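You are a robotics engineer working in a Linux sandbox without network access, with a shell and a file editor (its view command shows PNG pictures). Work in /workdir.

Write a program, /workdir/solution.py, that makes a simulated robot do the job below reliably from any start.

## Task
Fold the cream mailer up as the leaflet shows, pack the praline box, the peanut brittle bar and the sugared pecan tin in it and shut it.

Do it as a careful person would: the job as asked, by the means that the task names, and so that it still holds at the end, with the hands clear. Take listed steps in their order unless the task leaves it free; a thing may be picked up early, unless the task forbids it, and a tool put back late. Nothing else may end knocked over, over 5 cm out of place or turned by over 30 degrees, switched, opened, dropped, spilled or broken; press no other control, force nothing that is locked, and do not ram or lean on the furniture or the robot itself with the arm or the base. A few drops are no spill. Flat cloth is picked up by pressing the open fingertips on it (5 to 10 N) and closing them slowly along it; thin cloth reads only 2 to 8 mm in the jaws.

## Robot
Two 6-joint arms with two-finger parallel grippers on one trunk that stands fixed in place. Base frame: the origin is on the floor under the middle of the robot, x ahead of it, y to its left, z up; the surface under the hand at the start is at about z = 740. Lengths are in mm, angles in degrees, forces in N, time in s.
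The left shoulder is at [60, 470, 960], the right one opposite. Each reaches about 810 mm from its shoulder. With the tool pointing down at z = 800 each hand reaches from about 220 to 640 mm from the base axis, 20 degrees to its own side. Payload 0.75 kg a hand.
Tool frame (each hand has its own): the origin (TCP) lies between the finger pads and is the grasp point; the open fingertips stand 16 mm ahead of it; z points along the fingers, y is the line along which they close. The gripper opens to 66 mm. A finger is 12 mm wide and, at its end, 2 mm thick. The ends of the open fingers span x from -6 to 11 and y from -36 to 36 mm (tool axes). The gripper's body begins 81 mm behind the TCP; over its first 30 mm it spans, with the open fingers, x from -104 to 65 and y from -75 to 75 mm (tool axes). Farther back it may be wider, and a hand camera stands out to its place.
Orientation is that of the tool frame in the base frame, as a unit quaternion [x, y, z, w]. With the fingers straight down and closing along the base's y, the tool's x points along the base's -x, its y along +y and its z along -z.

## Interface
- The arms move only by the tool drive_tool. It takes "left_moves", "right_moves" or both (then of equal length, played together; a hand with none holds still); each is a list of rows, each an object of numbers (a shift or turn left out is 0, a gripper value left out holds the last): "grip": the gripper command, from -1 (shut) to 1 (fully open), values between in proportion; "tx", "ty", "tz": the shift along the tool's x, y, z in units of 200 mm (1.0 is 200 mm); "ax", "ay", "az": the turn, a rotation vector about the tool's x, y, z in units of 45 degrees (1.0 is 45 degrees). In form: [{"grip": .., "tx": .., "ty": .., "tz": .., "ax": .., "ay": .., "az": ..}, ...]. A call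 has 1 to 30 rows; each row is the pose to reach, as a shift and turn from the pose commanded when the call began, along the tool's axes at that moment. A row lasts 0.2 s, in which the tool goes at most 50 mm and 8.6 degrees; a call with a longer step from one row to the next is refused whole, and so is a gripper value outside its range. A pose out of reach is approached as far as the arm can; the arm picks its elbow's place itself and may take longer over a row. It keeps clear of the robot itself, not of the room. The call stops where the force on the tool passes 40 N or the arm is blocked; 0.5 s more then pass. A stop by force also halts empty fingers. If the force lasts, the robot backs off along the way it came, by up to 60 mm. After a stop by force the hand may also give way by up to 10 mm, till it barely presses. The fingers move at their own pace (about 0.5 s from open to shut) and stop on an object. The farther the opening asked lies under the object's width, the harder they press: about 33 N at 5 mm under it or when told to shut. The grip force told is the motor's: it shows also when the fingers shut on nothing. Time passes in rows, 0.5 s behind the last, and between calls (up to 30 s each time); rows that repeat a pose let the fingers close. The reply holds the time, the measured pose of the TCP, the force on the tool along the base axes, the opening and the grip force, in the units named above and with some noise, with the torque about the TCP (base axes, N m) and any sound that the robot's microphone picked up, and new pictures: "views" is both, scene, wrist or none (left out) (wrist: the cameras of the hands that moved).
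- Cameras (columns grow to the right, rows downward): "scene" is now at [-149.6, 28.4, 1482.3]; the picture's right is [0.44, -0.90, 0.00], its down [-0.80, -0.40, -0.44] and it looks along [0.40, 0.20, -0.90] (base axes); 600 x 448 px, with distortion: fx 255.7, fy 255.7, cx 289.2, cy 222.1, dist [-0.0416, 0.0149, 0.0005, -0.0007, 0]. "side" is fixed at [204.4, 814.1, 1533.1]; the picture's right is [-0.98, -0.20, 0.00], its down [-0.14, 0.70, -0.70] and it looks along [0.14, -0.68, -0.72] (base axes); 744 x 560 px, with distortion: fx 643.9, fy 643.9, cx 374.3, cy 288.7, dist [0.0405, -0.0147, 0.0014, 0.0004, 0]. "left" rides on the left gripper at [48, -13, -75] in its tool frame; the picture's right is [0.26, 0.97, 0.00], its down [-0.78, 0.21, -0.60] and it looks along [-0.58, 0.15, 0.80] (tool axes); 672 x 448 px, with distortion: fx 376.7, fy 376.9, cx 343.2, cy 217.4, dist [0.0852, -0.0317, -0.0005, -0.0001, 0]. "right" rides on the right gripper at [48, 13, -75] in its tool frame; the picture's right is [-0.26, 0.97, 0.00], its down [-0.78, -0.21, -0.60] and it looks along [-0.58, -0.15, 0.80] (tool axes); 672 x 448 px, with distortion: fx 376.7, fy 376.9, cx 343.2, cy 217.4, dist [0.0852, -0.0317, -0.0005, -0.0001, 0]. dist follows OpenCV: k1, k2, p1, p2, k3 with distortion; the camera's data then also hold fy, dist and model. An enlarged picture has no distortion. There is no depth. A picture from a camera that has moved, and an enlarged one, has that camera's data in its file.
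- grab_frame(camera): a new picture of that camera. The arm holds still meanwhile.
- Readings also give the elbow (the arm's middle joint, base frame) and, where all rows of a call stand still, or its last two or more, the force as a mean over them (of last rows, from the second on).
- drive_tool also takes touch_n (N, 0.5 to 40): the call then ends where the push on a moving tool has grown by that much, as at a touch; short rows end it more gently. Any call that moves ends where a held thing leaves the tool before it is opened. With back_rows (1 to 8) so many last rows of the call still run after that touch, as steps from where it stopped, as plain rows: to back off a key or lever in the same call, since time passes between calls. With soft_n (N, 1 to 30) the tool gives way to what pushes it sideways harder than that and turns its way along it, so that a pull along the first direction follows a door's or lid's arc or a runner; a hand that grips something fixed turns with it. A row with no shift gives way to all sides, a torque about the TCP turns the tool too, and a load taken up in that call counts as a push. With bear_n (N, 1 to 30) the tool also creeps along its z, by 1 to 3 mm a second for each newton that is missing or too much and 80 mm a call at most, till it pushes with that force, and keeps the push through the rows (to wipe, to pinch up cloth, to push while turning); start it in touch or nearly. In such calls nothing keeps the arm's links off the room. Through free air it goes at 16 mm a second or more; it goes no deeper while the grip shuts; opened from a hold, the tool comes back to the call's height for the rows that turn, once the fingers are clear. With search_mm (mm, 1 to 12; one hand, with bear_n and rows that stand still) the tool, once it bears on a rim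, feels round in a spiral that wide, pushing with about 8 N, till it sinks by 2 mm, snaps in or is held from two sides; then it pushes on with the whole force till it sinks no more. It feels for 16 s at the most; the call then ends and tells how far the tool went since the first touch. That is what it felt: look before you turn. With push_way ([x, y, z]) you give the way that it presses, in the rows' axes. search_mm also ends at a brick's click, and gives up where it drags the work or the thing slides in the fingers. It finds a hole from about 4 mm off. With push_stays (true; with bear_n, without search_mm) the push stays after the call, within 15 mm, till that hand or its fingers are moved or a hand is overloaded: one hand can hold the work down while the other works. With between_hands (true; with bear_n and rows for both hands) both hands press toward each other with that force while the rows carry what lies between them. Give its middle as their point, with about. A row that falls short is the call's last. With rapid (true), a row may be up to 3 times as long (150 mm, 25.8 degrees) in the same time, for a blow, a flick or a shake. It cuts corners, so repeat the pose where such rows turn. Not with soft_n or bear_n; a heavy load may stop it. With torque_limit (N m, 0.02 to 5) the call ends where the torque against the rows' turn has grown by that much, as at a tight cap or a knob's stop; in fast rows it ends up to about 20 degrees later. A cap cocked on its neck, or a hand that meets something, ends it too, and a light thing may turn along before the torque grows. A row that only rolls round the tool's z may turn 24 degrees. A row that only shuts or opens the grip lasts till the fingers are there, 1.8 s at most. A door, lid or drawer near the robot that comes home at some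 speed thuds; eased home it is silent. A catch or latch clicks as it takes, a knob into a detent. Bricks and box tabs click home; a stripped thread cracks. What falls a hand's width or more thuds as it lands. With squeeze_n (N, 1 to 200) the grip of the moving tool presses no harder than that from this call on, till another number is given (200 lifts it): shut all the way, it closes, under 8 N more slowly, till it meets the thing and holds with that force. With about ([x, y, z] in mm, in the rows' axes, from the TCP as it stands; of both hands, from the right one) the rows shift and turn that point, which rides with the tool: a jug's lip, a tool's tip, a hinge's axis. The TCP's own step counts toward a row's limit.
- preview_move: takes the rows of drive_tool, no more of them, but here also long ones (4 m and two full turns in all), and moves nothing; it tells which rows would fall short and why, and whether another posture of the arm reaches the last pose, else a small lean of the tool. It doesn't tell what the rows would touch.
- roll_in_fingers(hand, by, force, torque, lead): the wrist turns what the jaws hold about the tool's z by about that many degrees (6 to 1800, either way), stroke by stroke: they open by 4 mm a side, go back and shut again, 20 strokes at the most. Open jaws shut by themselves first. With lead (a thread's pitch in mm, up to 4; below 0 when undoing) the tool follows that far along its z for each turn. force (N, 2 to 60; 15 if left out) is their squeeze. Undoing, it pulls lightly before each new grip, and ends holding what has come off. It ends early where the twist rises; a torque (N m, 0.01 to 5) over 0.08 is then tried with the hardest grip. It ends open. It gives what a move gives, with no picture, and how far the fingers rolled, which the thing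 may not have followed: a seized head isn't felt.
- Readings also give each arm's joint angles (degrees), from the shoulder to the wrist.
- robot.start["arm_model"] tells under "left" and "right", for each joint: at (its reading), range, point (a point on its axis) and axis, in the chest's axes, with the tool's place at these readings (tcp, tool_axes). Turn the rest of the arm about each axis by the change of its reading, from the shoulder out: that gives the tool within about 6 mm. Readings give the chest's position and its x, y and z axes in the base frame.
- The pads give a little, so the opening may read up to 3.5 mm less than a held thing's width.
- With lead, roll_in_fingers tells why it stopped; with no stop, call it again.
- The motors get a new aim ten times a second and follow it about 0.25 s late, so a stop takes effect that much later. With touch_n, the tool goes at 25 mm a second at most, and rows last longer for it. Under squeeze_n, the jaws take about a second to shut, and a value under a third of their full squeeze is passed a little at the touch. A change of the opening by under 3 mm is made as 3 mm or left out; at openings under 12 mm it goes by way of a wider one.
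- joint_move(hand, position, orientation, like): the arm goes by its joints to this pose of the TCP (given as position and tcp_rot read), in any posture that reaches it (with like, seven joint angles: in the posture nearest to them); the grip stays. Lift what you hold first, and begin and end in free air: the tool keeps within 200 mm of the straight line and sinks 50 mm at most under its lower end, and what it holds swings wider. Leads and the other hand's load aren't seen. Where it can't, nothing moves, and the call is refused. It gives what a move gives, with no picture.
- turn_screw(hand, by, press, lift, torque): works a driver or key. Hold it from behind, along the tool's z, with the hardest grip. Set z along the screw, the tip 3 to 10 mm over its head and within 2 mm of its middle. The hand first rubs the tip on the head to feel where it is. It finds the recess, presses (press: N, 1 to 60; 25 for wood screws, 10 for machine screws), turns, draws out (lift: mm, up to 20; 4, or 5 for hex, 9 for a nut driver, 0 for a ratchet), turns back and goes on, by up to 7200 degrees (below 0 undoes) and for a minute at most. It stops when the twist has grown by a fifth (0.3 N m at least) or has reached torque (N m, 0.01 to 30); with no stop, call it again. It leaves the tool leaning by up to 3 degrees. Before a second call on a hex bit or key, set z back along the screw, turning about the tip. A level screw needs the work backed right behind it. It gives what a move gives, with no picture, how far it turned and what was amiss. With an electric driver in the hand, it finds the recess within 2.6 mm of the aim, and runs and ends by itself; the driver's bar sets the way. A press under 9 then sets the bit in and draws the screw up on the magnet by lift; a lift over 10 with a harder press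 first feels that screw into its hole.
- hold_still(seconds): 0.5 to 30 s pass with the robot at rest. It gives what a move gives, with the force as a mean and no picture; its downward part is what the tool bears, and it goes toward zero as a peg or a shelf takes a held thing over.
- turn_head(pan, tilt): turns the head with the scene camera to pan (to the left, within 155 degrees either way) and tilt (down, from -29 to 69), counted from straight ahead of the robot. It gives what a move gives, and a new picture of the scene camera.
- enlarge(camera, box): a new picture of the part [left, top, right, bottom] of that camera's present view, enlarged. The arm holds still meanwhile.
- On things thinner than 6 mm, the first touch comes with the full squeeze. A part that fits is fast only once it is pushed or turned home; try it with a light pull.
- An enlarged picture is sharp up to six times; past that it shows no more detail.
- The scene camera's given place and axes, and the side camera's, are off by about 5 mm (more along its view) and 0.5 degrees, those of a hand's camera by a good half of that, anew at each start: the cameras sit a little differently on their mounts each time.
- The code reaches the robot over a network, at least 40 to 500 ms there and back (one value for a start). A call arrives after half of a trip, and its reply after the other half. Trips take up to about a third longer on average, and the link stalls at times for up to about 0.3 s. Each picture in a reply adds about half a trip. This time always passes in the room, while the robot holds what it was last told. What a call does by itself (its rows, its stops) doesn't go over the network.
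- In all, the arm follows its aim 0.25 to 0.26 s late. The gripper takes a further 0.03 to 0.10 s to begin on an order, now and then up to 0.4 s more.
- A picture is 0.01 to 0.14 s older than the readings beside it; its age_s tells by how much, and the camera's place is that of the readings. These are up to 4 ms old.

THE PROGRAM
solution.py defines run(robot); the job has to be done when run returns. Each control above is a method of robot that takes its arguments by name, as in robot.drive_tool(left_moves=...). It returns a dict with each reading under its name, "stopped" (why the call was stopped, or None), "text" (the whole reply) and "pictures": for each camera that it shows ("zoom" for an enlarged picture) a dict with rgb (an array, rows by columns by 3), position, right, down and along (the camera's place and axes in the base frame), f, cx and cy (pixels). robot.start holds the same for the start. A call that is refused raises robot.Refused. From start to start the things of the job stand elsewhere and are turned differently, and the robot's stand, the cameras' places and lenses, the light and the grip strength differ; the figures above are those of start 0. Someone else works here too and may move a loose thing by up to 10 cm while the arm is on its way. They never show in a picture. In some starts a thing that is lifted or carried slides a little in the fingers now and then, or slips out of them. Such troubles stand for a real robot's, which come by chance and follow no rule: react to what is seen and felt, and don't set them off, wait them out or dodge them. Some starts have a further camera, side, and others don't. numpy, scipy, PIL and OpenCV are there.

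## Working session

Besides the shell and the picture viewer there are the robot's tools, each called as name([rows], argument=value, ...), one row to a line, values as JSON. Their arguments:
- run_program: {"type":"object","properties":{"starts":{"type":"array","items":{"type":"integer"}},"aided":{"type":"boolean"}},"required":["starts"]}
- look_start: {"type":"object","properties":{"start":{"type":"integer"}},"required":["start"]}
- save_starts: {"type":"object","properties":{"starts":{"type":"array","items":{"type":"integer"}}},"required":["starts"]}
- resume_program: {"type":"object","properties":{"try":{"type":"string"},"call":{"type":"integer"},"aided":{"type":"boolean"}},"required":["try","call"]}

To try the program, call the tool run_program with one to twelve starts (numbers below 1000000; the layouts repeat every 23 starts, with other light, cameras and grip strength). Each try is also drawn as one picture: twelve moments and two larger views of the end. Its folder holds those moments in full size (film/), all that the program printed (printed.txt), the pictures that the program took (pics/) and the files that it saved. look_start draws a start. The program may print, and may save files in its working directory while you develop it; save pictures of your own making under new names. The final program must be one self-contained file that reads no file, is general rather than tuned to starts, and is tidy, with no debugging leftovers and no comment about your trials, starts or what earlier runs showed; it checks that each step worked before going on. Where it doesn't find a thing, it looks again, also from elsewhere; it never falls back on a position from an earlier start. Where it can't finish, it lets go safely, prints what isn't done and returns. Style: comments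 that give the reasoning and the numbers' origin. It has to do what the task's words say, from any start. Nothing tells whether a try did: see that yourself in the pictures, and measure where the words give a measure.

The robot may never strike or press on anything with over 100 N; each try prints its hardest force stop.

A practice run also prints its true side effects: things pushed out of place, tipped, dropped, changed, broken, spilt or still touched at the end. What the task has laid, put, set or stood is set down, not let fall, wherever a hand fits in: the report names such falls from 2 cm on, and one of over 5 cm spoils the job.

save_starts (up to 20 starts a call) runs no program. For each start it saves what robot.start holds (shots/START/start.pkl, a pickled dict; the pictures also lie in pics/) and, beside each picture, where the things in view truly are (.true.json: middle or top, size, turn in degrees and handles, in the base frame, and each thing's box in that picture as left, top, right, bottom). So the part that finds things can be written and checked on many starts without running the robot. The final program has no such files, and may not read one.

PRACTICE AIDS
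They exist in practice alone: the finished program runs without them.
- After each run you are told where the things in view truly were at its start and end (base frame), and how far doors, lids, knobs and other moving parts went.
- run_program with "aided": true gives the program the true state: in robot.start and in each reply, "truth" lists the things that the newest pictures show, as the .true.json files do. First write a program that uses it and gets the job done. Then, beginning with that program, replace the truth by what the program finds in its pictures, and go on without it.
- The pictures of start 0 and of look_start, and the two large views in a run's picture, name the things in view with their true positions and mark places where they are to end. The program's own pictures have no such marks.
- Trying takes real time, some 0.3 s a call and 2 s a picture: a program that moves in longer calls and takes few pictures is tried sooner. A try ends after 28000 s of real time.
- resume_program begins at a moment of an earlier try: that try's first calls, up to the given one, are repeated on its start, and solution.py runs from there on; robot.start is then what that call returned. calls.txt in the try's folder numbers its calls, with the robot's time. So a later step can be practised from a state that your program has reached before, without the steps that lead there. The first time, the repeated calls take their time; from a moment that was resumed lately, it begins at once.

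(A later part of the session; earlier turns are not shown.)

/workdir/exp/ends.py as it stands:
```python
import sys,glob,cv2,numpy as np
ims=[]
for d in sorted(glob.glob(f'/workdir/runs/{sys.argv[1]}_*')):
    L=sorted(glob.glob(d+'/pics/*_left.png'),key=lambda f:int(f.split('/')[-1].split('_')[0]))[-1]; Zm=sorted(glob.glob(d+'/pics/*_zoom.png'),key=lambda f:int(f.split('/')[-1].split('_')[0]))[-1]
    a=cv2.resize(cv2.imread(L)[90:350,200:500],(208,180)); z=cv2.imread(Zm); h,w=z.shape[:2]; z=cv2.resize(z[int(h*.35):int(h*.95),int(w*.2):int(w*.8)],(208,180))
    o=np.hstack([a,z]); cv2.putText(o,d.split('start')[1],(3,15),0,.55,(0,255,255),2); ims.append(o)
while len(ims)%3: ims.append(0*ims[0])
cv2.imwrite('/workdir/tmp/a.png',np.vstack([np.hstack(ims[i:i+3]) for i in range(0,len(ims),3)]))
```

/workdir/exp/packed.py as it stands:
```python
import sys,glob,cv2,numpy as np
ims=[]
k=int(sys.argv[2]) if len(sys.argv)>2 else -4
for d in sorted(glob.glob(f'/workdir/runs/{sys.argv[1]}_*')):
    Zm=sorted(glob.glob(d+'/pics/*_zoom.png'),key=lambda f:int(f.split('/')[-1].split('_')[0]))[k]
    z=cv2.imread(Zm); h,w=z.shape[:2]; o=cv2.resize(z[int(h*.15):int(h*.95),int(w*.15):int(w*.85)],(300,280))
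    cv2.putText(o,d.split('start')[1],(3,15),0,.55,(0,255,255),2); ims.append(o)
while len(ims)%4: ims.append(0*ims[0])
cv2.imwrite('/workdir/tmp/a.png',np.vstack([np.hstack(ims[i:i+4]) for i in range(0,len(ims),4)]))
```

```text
truly, at the start (base frame, mm): cream mailer middle [378.0, 30.0, 741.0], turned -102.0 degrees; praline box middle [515.0, 326.0, 748.0], turned -179.0 degrees; cream mailer inside top [382.0, 30.0, 743.0], turned -102.0 degrees; peanut brittle bar middle [486.0, -223.0, 748.0], turned 97.0 degrees; sugared pecan tin middle [458.0, -336.0, 748.0], turned -88.0 degrees; cream mailer left front ear middle [328.0, 152.0, 741.0], turned to -0.0 degrees (shut 90.0, open 0.0); cream mailer left outer wall middle [403.0, 153.0, 741.0], turned to -0.0 degrees (shut 90.0, open 0.0); cream mailer front wall middle [304.0, 46.0, 741.0], turned to 0.0 degrees (shut 90.0, open 0.0); cream mailer left wall top middle [410.0, 187.0, 741.0], turned to -0.0 degrees (shut 90.0, open 0.0); cream mailer left inner wall middle [417.0, 220.0, 741.0], turned to -0.0 degrees (shut 90.0, open 0.0); cream mailer left back ear middle [472.0, 122.0, 741.0], turned to 0.0 degrees (shut 90.0, open 0.0); cream mailer right inner wall middle [339.0, -159.0, 741.0], turned to -0.0 degrees (shut 90.0, open 0.0); cream mailer back wall middle [452.0, 15.0, 741.0], turned to -0.0 degrees (shut 90.0, open 0.0); cream mailer right wall top middle [346.0, -126.0, 741.0], turned to -0.0 degrees (shut 90.0, open 0.0); cream mailer right outer wall middle [353.0, -92.0, 741.0], turned to -0.0 degrees (shut 90.0, open 0.0); cream mailer right front ear middle [284.0, -61.0, 741.0], turned to -0.0 degrees (shut 90.0, open 0.0)
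truly, at the end (base frame, mm): cream mailer middle [381.0, 6.0, 741.0], turned -92.0 degrees; praline box middle [392.0, 7.0, 751.0], turned 87.0 degrees; cream mailer inside top [385.0, 6.0, 743.0], turned -92.0 degrees; peanut brittle bar middle [387.0, 7.0, 767.0], turned 88.0 degrees; sugared pecan tin middle [387.0, 7.0, 783.0], turned -19.0 degrees; cream mailer left wall top middle [385.0, 96.0, 805.0], turned to 88.4 degrees (shut 90.0, open 0.0); cream mailer left front ear middle [359.0, 97.0, 772.0], turned to 89.3 degrees (shut 90.0, open 0.0); cream mailer right wall top middle [377.0, -84.0, 805.0], turned to 89.4 degrees (shut 90.0, open 0.0); cream mailer left outer wall middle [385.0, 99.0, 773.0], turned to 89.6 degrees (shut 90.0, open 0.0); cream mailer left inner wall middle [384.0, 92.0, 774.0], turned to 91.0 degrees (shut 90.0, open 0.0)
truly, parts that move: cream mailer left front ear turns from 90 (shut) to 0 (open) degrees: -0 at the start, -9.9 to 138.3 on the way, 89.3 at the end; cream mailer left outer wall turns from 90 (shut) to 0 (open) degrees: -0 at the start, -0 to 90.4 on the way, 89.6 at the end; cream mailer front wall turns from 90 (shut) to 0 (open) degrees: 0 at the start, 0 to 139.7 on the way, 89.3 at the end; cream mailer left wall top turns from 90 (shut) to 0 (open) degrees: -0 at the start, -0 to 91.7 on the way, 88.4 at the end; cream mailer left inner wall turns from 90 (shut) to 0 (open) degrees: -0 at the start, -0 to 109.8 on the way, 91 at the end; cream mailer left back ear turns from 90 (shut) to 0 (open) degrees: 0 at the start, -8.3 to 137.8 on the way, 89.3 at the end; cream mailer right inner wall turns from 90 (shut) to 0 (open) degrees: -0 at the start, -0 to 110.2 on the way, 90 at the end; cream mailer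 back wall turns from 90 (shut) to 0 (open) degrees: -0 at the start, -0 to 140.2 on the way, 91 at the end
The mailer is folded, packed and shut.

start 158: the program ran to its end; ended at 1011 s after 684 calls; force stops 0; side effects: none; picture: runs/084_start158/film.png
truly, at the start (base frame, mm): cream mailer middle [307.0, 28.0, 741.0], turned -81.0 degrees; praline box middle [495.0, 367.0, 748.0], turned 44.0 degrees; cream mailer inside top [311.0, 28.0, 743.0], turned -81.0 degrees; peanut brittle bar middle [456.0, -190.0, 748.0], turned -2.0 degrees; sugared pecan tin middle [553.0, -302.0, 748.0], turned 68.0 degrees; cream mailer right wall top middle [333.0, -130.0, 741.0], turned to -0.0 degrees (shut 90.0, open 0.0); cream mailer right outer wall middle [327.0, -96.0, 741.0], turned to -0.0 degrees (shut 90.0, open 0.0); cream mailer right inner wall middle [338.0, -164.0, 741.0], turned to -0.0 degrees (shut 90.0, open 0.0); cream mailer right front ear middle [252.0, -92.0, 741.0], turned to -0.0 degrees (shut 90.0, open 0.0); cream mailer right back ear middle [397.0, -68.0, 741.0], turned to 0.0 degrees (shut 90.0, open 0.0); cream mailer right lid wing middle [470.0, -52.0, 741.0], turned to 0.0 degrees (shut 90.0, open 0.0); cream mailer left outer wall middle [287.0, 151.0, 741.0], turned to -0.0 degrees (shut 90.0, open 0.0); cream mailer left back ear middle [362.0, 147.0, 741.0], turned to 0.0 degrees (shut 90.0, open 0.0); cream mailer left wall top middle [281.0, 185.0, 741.0], turned to -0.0 degrees (shut 90.0, open 0.0); cream mailer front wall middle [233.0, 15.0, 741.0], turned to -0.0 degrees (shut 90.0, open 0.0); cream mailer back wall middle [382.0, 40.0, 741.0], turned to -0.0 degrees (shut 90.0, open 0.0)
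truly, at the end (base frame, mm): cream mailer middle [370.0, -1.0, 741.0], turned -89.0 degrees; praline box middle [381.0, -1.0, 751.0], turned -90.0 degrees; cream mailer inside top [374.0, -1.0, 743.0], turned -89.0 degrees; peanut brittle bar middle [377.0, -1.0, 767.0], turned 91.0 degrees; sugared pecan tin middle [377.0, 2.0, 783.0], turned 140.0 degrees; cream mailer right wall top middle [371.0, -91.0, 805.0], turned to 89.4 degrees (shut 90.0, open 0.0); cream mailer left wall top middle [369.0, 89.0, 805.0], turned to 88.4 degrees (shut 90.0, open 0.0); cream mailer right front ear middle [346.0, -91.0, 772.0], turned to 89.3 degrees (shut 90.0, open 0.0); cream mailer right outer wall middle [371.0, -94.0, 773.0], turned to 89.6 degrees (shut 90.0, open 0.0); cream mailer left front ear middle [344.0, 89.0, 772.0], turned to 89.3 degrees (shut 90.0, open 0.0)
truly, parts that move: cream mailer right wall top turns from 90 (shut) to 0 (open) degrees: -0 at the start, -0.1 to 95 on the way, 89.4 at the end; cream mailer right outer wall turns from 90 (shut) to 0 (open) degrees: -0 at the start, -0 to 90.4 on the way, 89.6 at the end; cream mailer right inner wall turns from 90 (shut) to 0 (open) degrees: -0 at the start, -0 to 111.2 on the way, 89.9 at the end; cream mailer right front ear turns from 90 (shut) to 0 (open) degrees: -0 at the start, -10.3 to 141.6 on the way, 89.3 at the end; cream mailer right back ear turns from 90 (shut) to 0 (open) degrees: 0 at the start, -1.1 to 137.6 on the way, 89.3 at the end; cream mailer right lid wing turns from 90 (shut) to 0 (open) degrees: 0 at the start, 0 to 159.6 on the way, 93.9 at the end; cream mailer left outer wall turns from 90 (shut) to 0 (open) degrees: -0 at the start, -0 to 90.4 on the way, 89.6 at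 the end; cream mailer left back ear turns from 90 (shut) to 0 (open) degrees: 0 at the start, -8.9 to 137.7 on the way, 89.3 at the end
The mailer is folded, packed and shut.

start 159: the program ran to its end; ended at 1164 s after 675 calls; force stops 0; side effects: none; picture: runs/084_start159/film.png
truly, at the start (base frame, mm): cream mailer middle [298.0, -169.0, 741.0], turned -128.0 degrees; praline box middle [295.0, 252.0, 748.0], turned 66.0 degrees; cream mailer inside top [301.0, -172.0, 743.0], turned -128.0 degrees; peanut brittle bar middle [411.0, -469.0, 748.0], turned 98.0 degrees; sugared pecan tin middle [281.0, -464.0, 748.0], turned 180.0 degrees; cream mailer left front ear middle [306.0, -38.0, 741.0], turned to -0.0 degrees (shut 90.0, open 0.0); cream mailer left outer wall middle [374.0, -70.0, 741.0], turned to -0.0 degrees (shut 90.0, open 0.0); cream mailer left wall top middle [395.0, -43.0, 741.0], turned to -0.0 degrees (shut 90.0, open 0.0); cream mailer front wall middle [238.0, -124.0, 741.0], turned to 0.0 degrees (shut 90.0, open 0.0); cream mailer left inner wall middle [416.0, -16.0, 741.0], turned to -0.0 degrees (shut 90.0, open 0.0); cream mailer left back ear middle [423.0, -128.0, 741.0], turned to 0.0 degrees (shut 90.0, open 0.0); cream mailer right lid wing middle [352.0, -343.0, 741.0], turned to 0.0 degrees (shut 90.0, open 0.0); cream mailer back wall middle [358.0, -215.0, 741.0], turned to -0.0 degrees (shut 90.0, open 0.0); cream mailer right front ear middle [173.0, -211.0, 741.0], turned to -0.0 degrees (shut 90.0, open 0.0); cream mailer right back ear middle [290.0, -301.0, 741.0], turned to 0.0 degrees (shut 90.0, open 0.0); cream mailer tuck flap middle [472.0, -303.0, 741.0], turned to -0.0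 degrees (shut 90.0, open 0.0)
truly, at the end (base frame, mm): cream mailer middle [370.0, 3.0, 741.0], turned -90.0 degrees; praline box middle [381.0, 3.0, 751.0], turned 91.0 degrees; cream mailer inside top [374.0, 3.0, 743.0], turned -90.0 degrees; peanut brittle bar middle [375.0, 7.0, 767.0], turned -90.0 degrees; sugared pecan tin middle [374.0, 5.0, 783.0], turned -11.0 degrees; cream mailer left wall top middle [369.0, 93.0, 805.0], turned to 88.3 degrees (shut 90.0, open 0.0); cream mailer right wall top middle [370.0, -87.0, 805.0], turned to 89.4 degrees (shut 90.0, open 0.0); cream mailer left front ear middle [344.0, 93.0, 772.0], turned to 89.3 degrees (shut 90.0, open 0.0); cream mailer left outer wall middle [369.0, 96.0, 773.0], turned to 89.6 degrees (shut 90.0, open 0.0); cream mailer right front ear middle [344.0, -87.0, 772.0], turned to 89.3 degrees (shut 90.0, open 0.0); cream mailer right outer wall middle [370.0, -91.0, 773.0], turned to 89.6 degrees (shut 90.0, open 0.0)
truly, parts that move: cream mailer left front ear turns from 90 (shut) to 0 (open) degrees: -0 at the start, -5.4 to 143.6 on the way, 89.3 at the end; cream mailer left outer wall turns from 90 (shut) to 0 (open) degrees: -0 at the start, -0 to 90.4 on the way, 89.6 at the end; cream mailer left wall top turns from 90 (shut) to 0 (open) degrees: -0 at the start, -0 to 91 on the way, 88.3 at the end; cream mailer front wall turns from 90 (shut) to 0 (open) degrees: 0 at the start, 0 to 137.5 on the way, 89.3 at the end; cream mailer left inner wall turns from 90 (shut) to 0 (open) degrees: -0 at the start, -0 to 109.9 on the way, 91 at the end; cream mailer left back ear turns from 90 (shut) to 0 (open) degrees: 0 at the start, -8.5 to 137.1 on the way, 89.3 at the end;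 cream mailer right lid wing turns from 90 (shut) to 0 (open) degrees: 0 at the start, -1.6 to 160.2 on the way, 94.6 at the end; cream mailer back wall turns from 90 (shut) to 0 (open) degrees: -0 at the start, -0 to 140.4 on the way, 91 at the end
The mailer is folded, packed and shut.
```

```bash
cd /workdir && python exp/ends.py 084 && cp tmp/a.png tmp/ends084.png && python exp/packed.py 084 -4 && cp tmp/a.png tmp/packed084.png; for d in runs/083_* runs/084_*; do cmp -s $d/solution.py solution.py || echo "differs $d"; done; cat runs/083_*/printed.txt runs/084_*/printed.txt | sort | uniq -c
```

```text
     24 The mailer is folded, packed and shut.
      1 Trying to pack the peanut brittle bar: the arm was stopped in row 10 (right hand): the held thing left the tool; the commanded pose is now the measured one
      1 Trying to pack the peanut brittle bar: the arm was stopped in row 12 (right hand): the held thing left the tool; the commanded pose is now the measured one
      1 Trying to pack the peanut brittle bar: the arm was stopped in row 5 (right hand): the held thing left the tool; the commanded pose is now the measured one
      1 Trying to pack the sugared pecan tin: the arm was stopped in row 3 (right hand): the held thing left the tool; the commanded pose is now the measured one
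```

View /workdir/tmp/ends084.png

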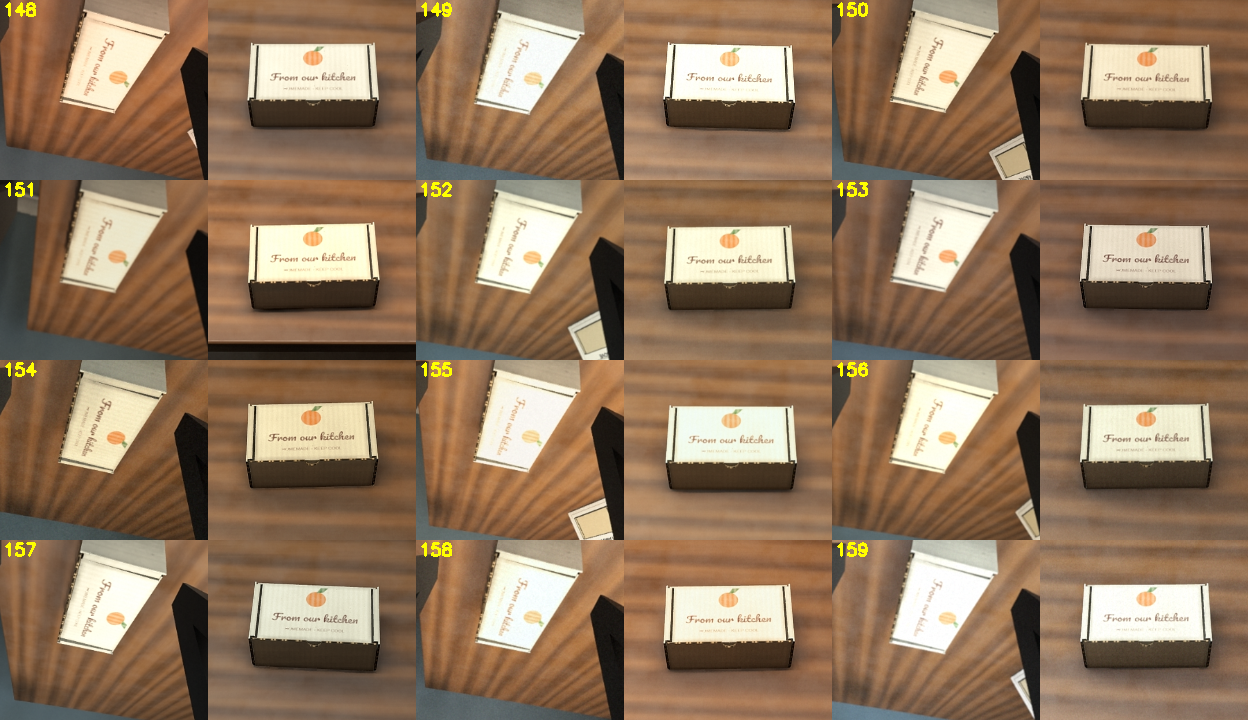

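View /workdir/tmp/packed084.png

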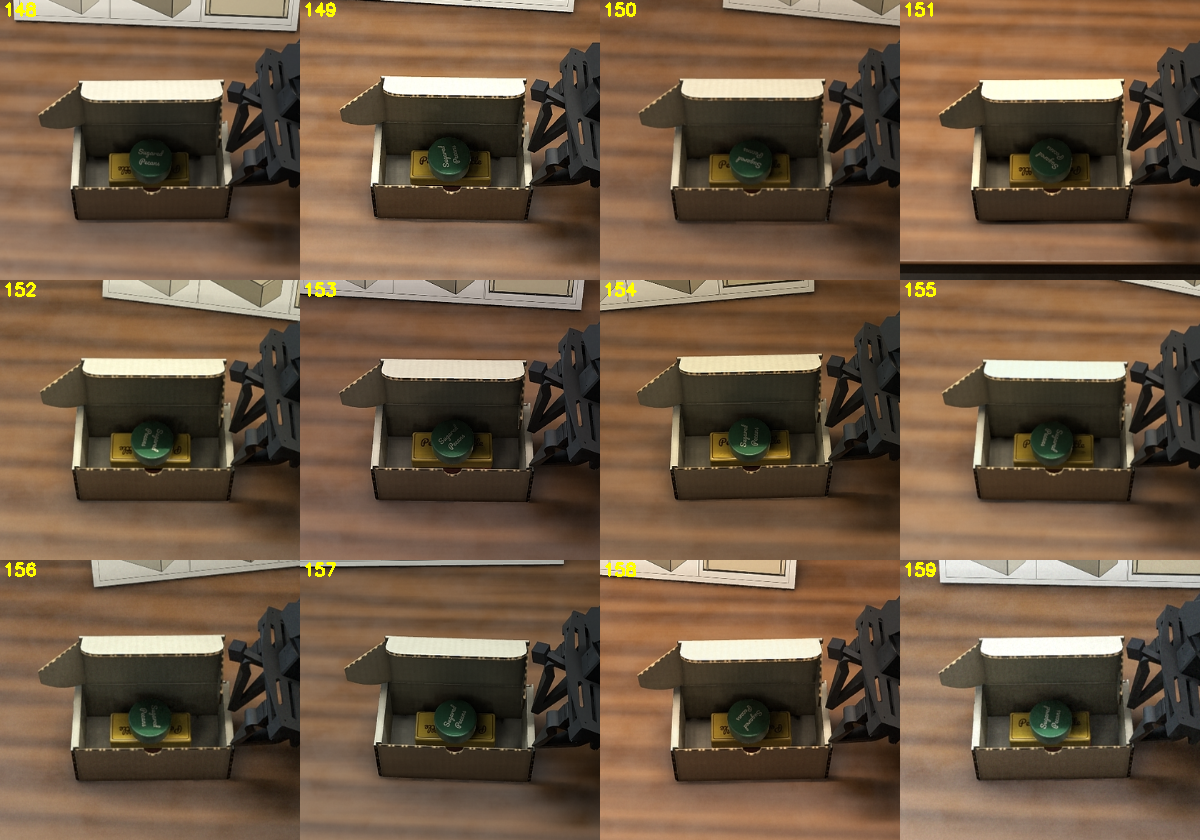

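```bash
cd /workdir && for d in runs/083_start140 runs/083_start144 runs/083_start145 runs/084_start154; do echo $d; grep -n -i -E "left the tool|stop|thud" $d/calls.txt | cut -c1-200 | head -5; done; sed -n 560,575p runs/083_start144/calls.txt | cut -c1-160
cat > exp/slips.py <<'E'
import glob,cv2,numpy as np
rows=[]
for d in ('083_start140','083_start144','083_start145','084_start154'):
    Z=sorted(glob.glob(f'/workdir/runs/{d}/pics/*_zoom.png'),key=lambda f:int(f.split('/')[-1].split('_')[0]))[-26:-9]
    ims=[]
    for f in Z:
        o=cv2.resize(cv2.imread(f),(170,130)); cv2.putText(o,d[-3:]+':'+f.split('/')[-1].split('_')[0],(3,13),0,.42,(0,255,255),1); ims.append(o)
    ims.append(0*ims[0])
    rows+= [np.hstack(ims[:9]),np.hstack(ims[9:])]
cv2.imwrite('/workdir/tmp/slips.png',np.vstack(rows))
E
python exp/slips.py
```

```text
runs/083_start140
runs/083_start144
runs/083_start145
runs/084_start154
560 1036.7 s enlarge
561 1039.8 s joint_move
562 1040.3 s preview_move
563 1042.0 s drive_tool
564 1042.5 s grab_frame
565 1043.5 s grab_frame
566 1044.5 s preview_move
567 1047.2 s drive_tool
568 1047.7 s preview_move
569 1050.3 s drive_tool
570 1050.7 s grab_frame
571 1051.7 s preview_move
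572 1053.3 s drive_tool
573 1053.7 s preview_move
574 1058.7 s drive_tool
575 1059.2 s enlarge
```

View /workdir/tmp/slips.png

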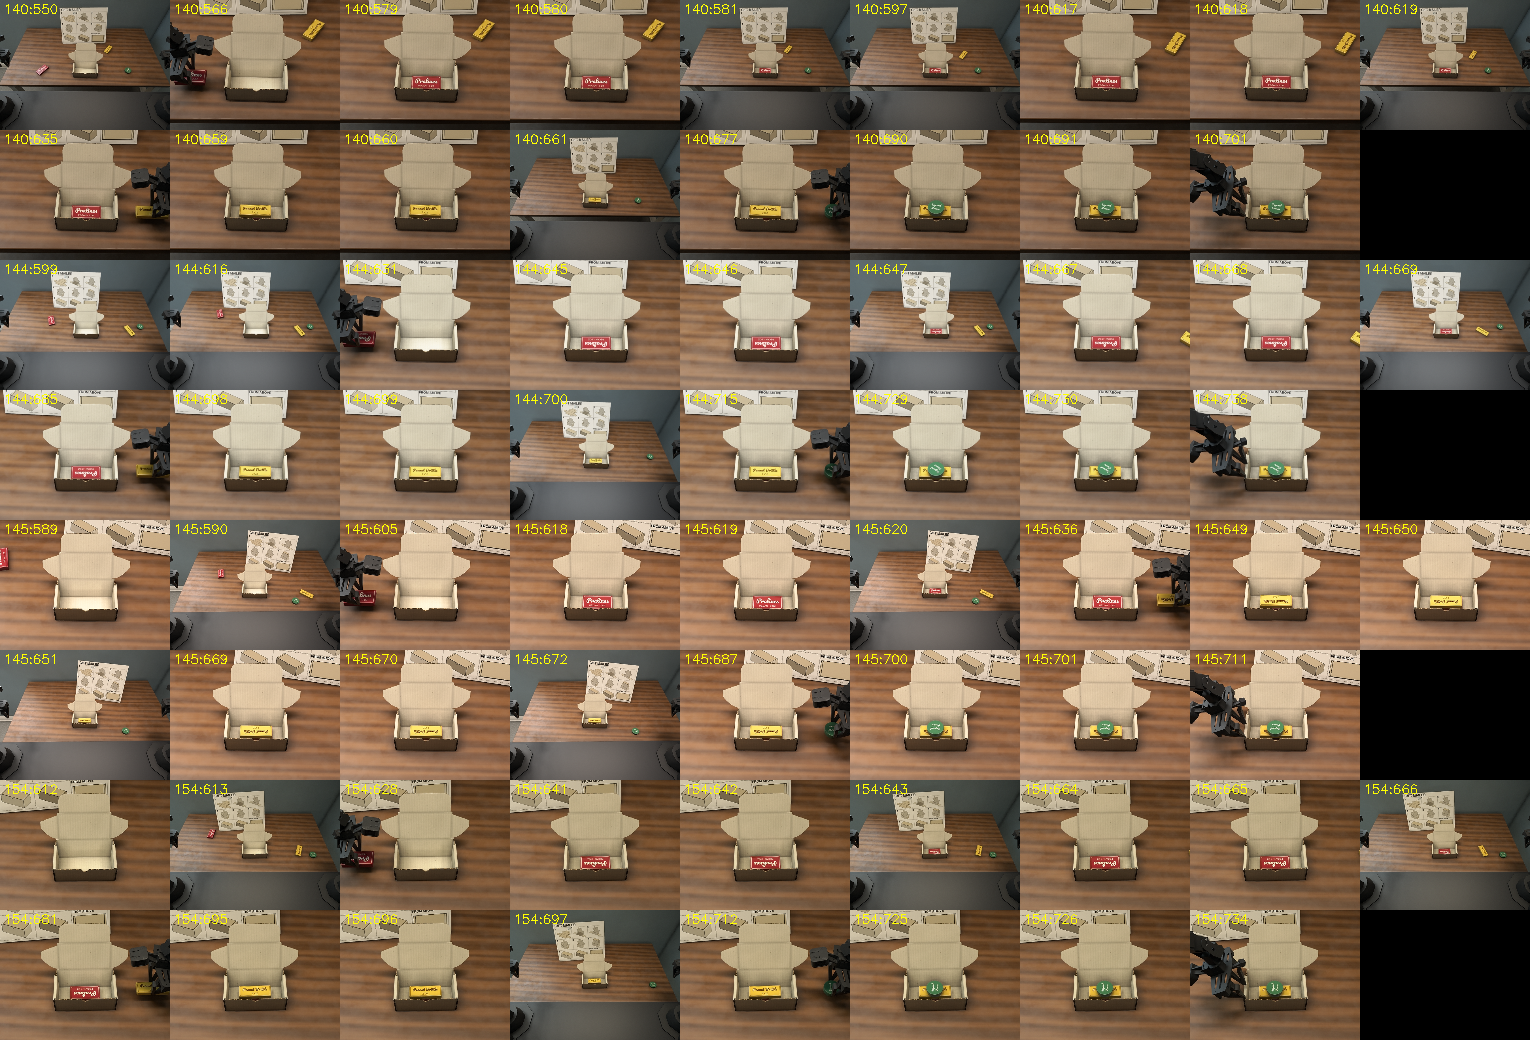

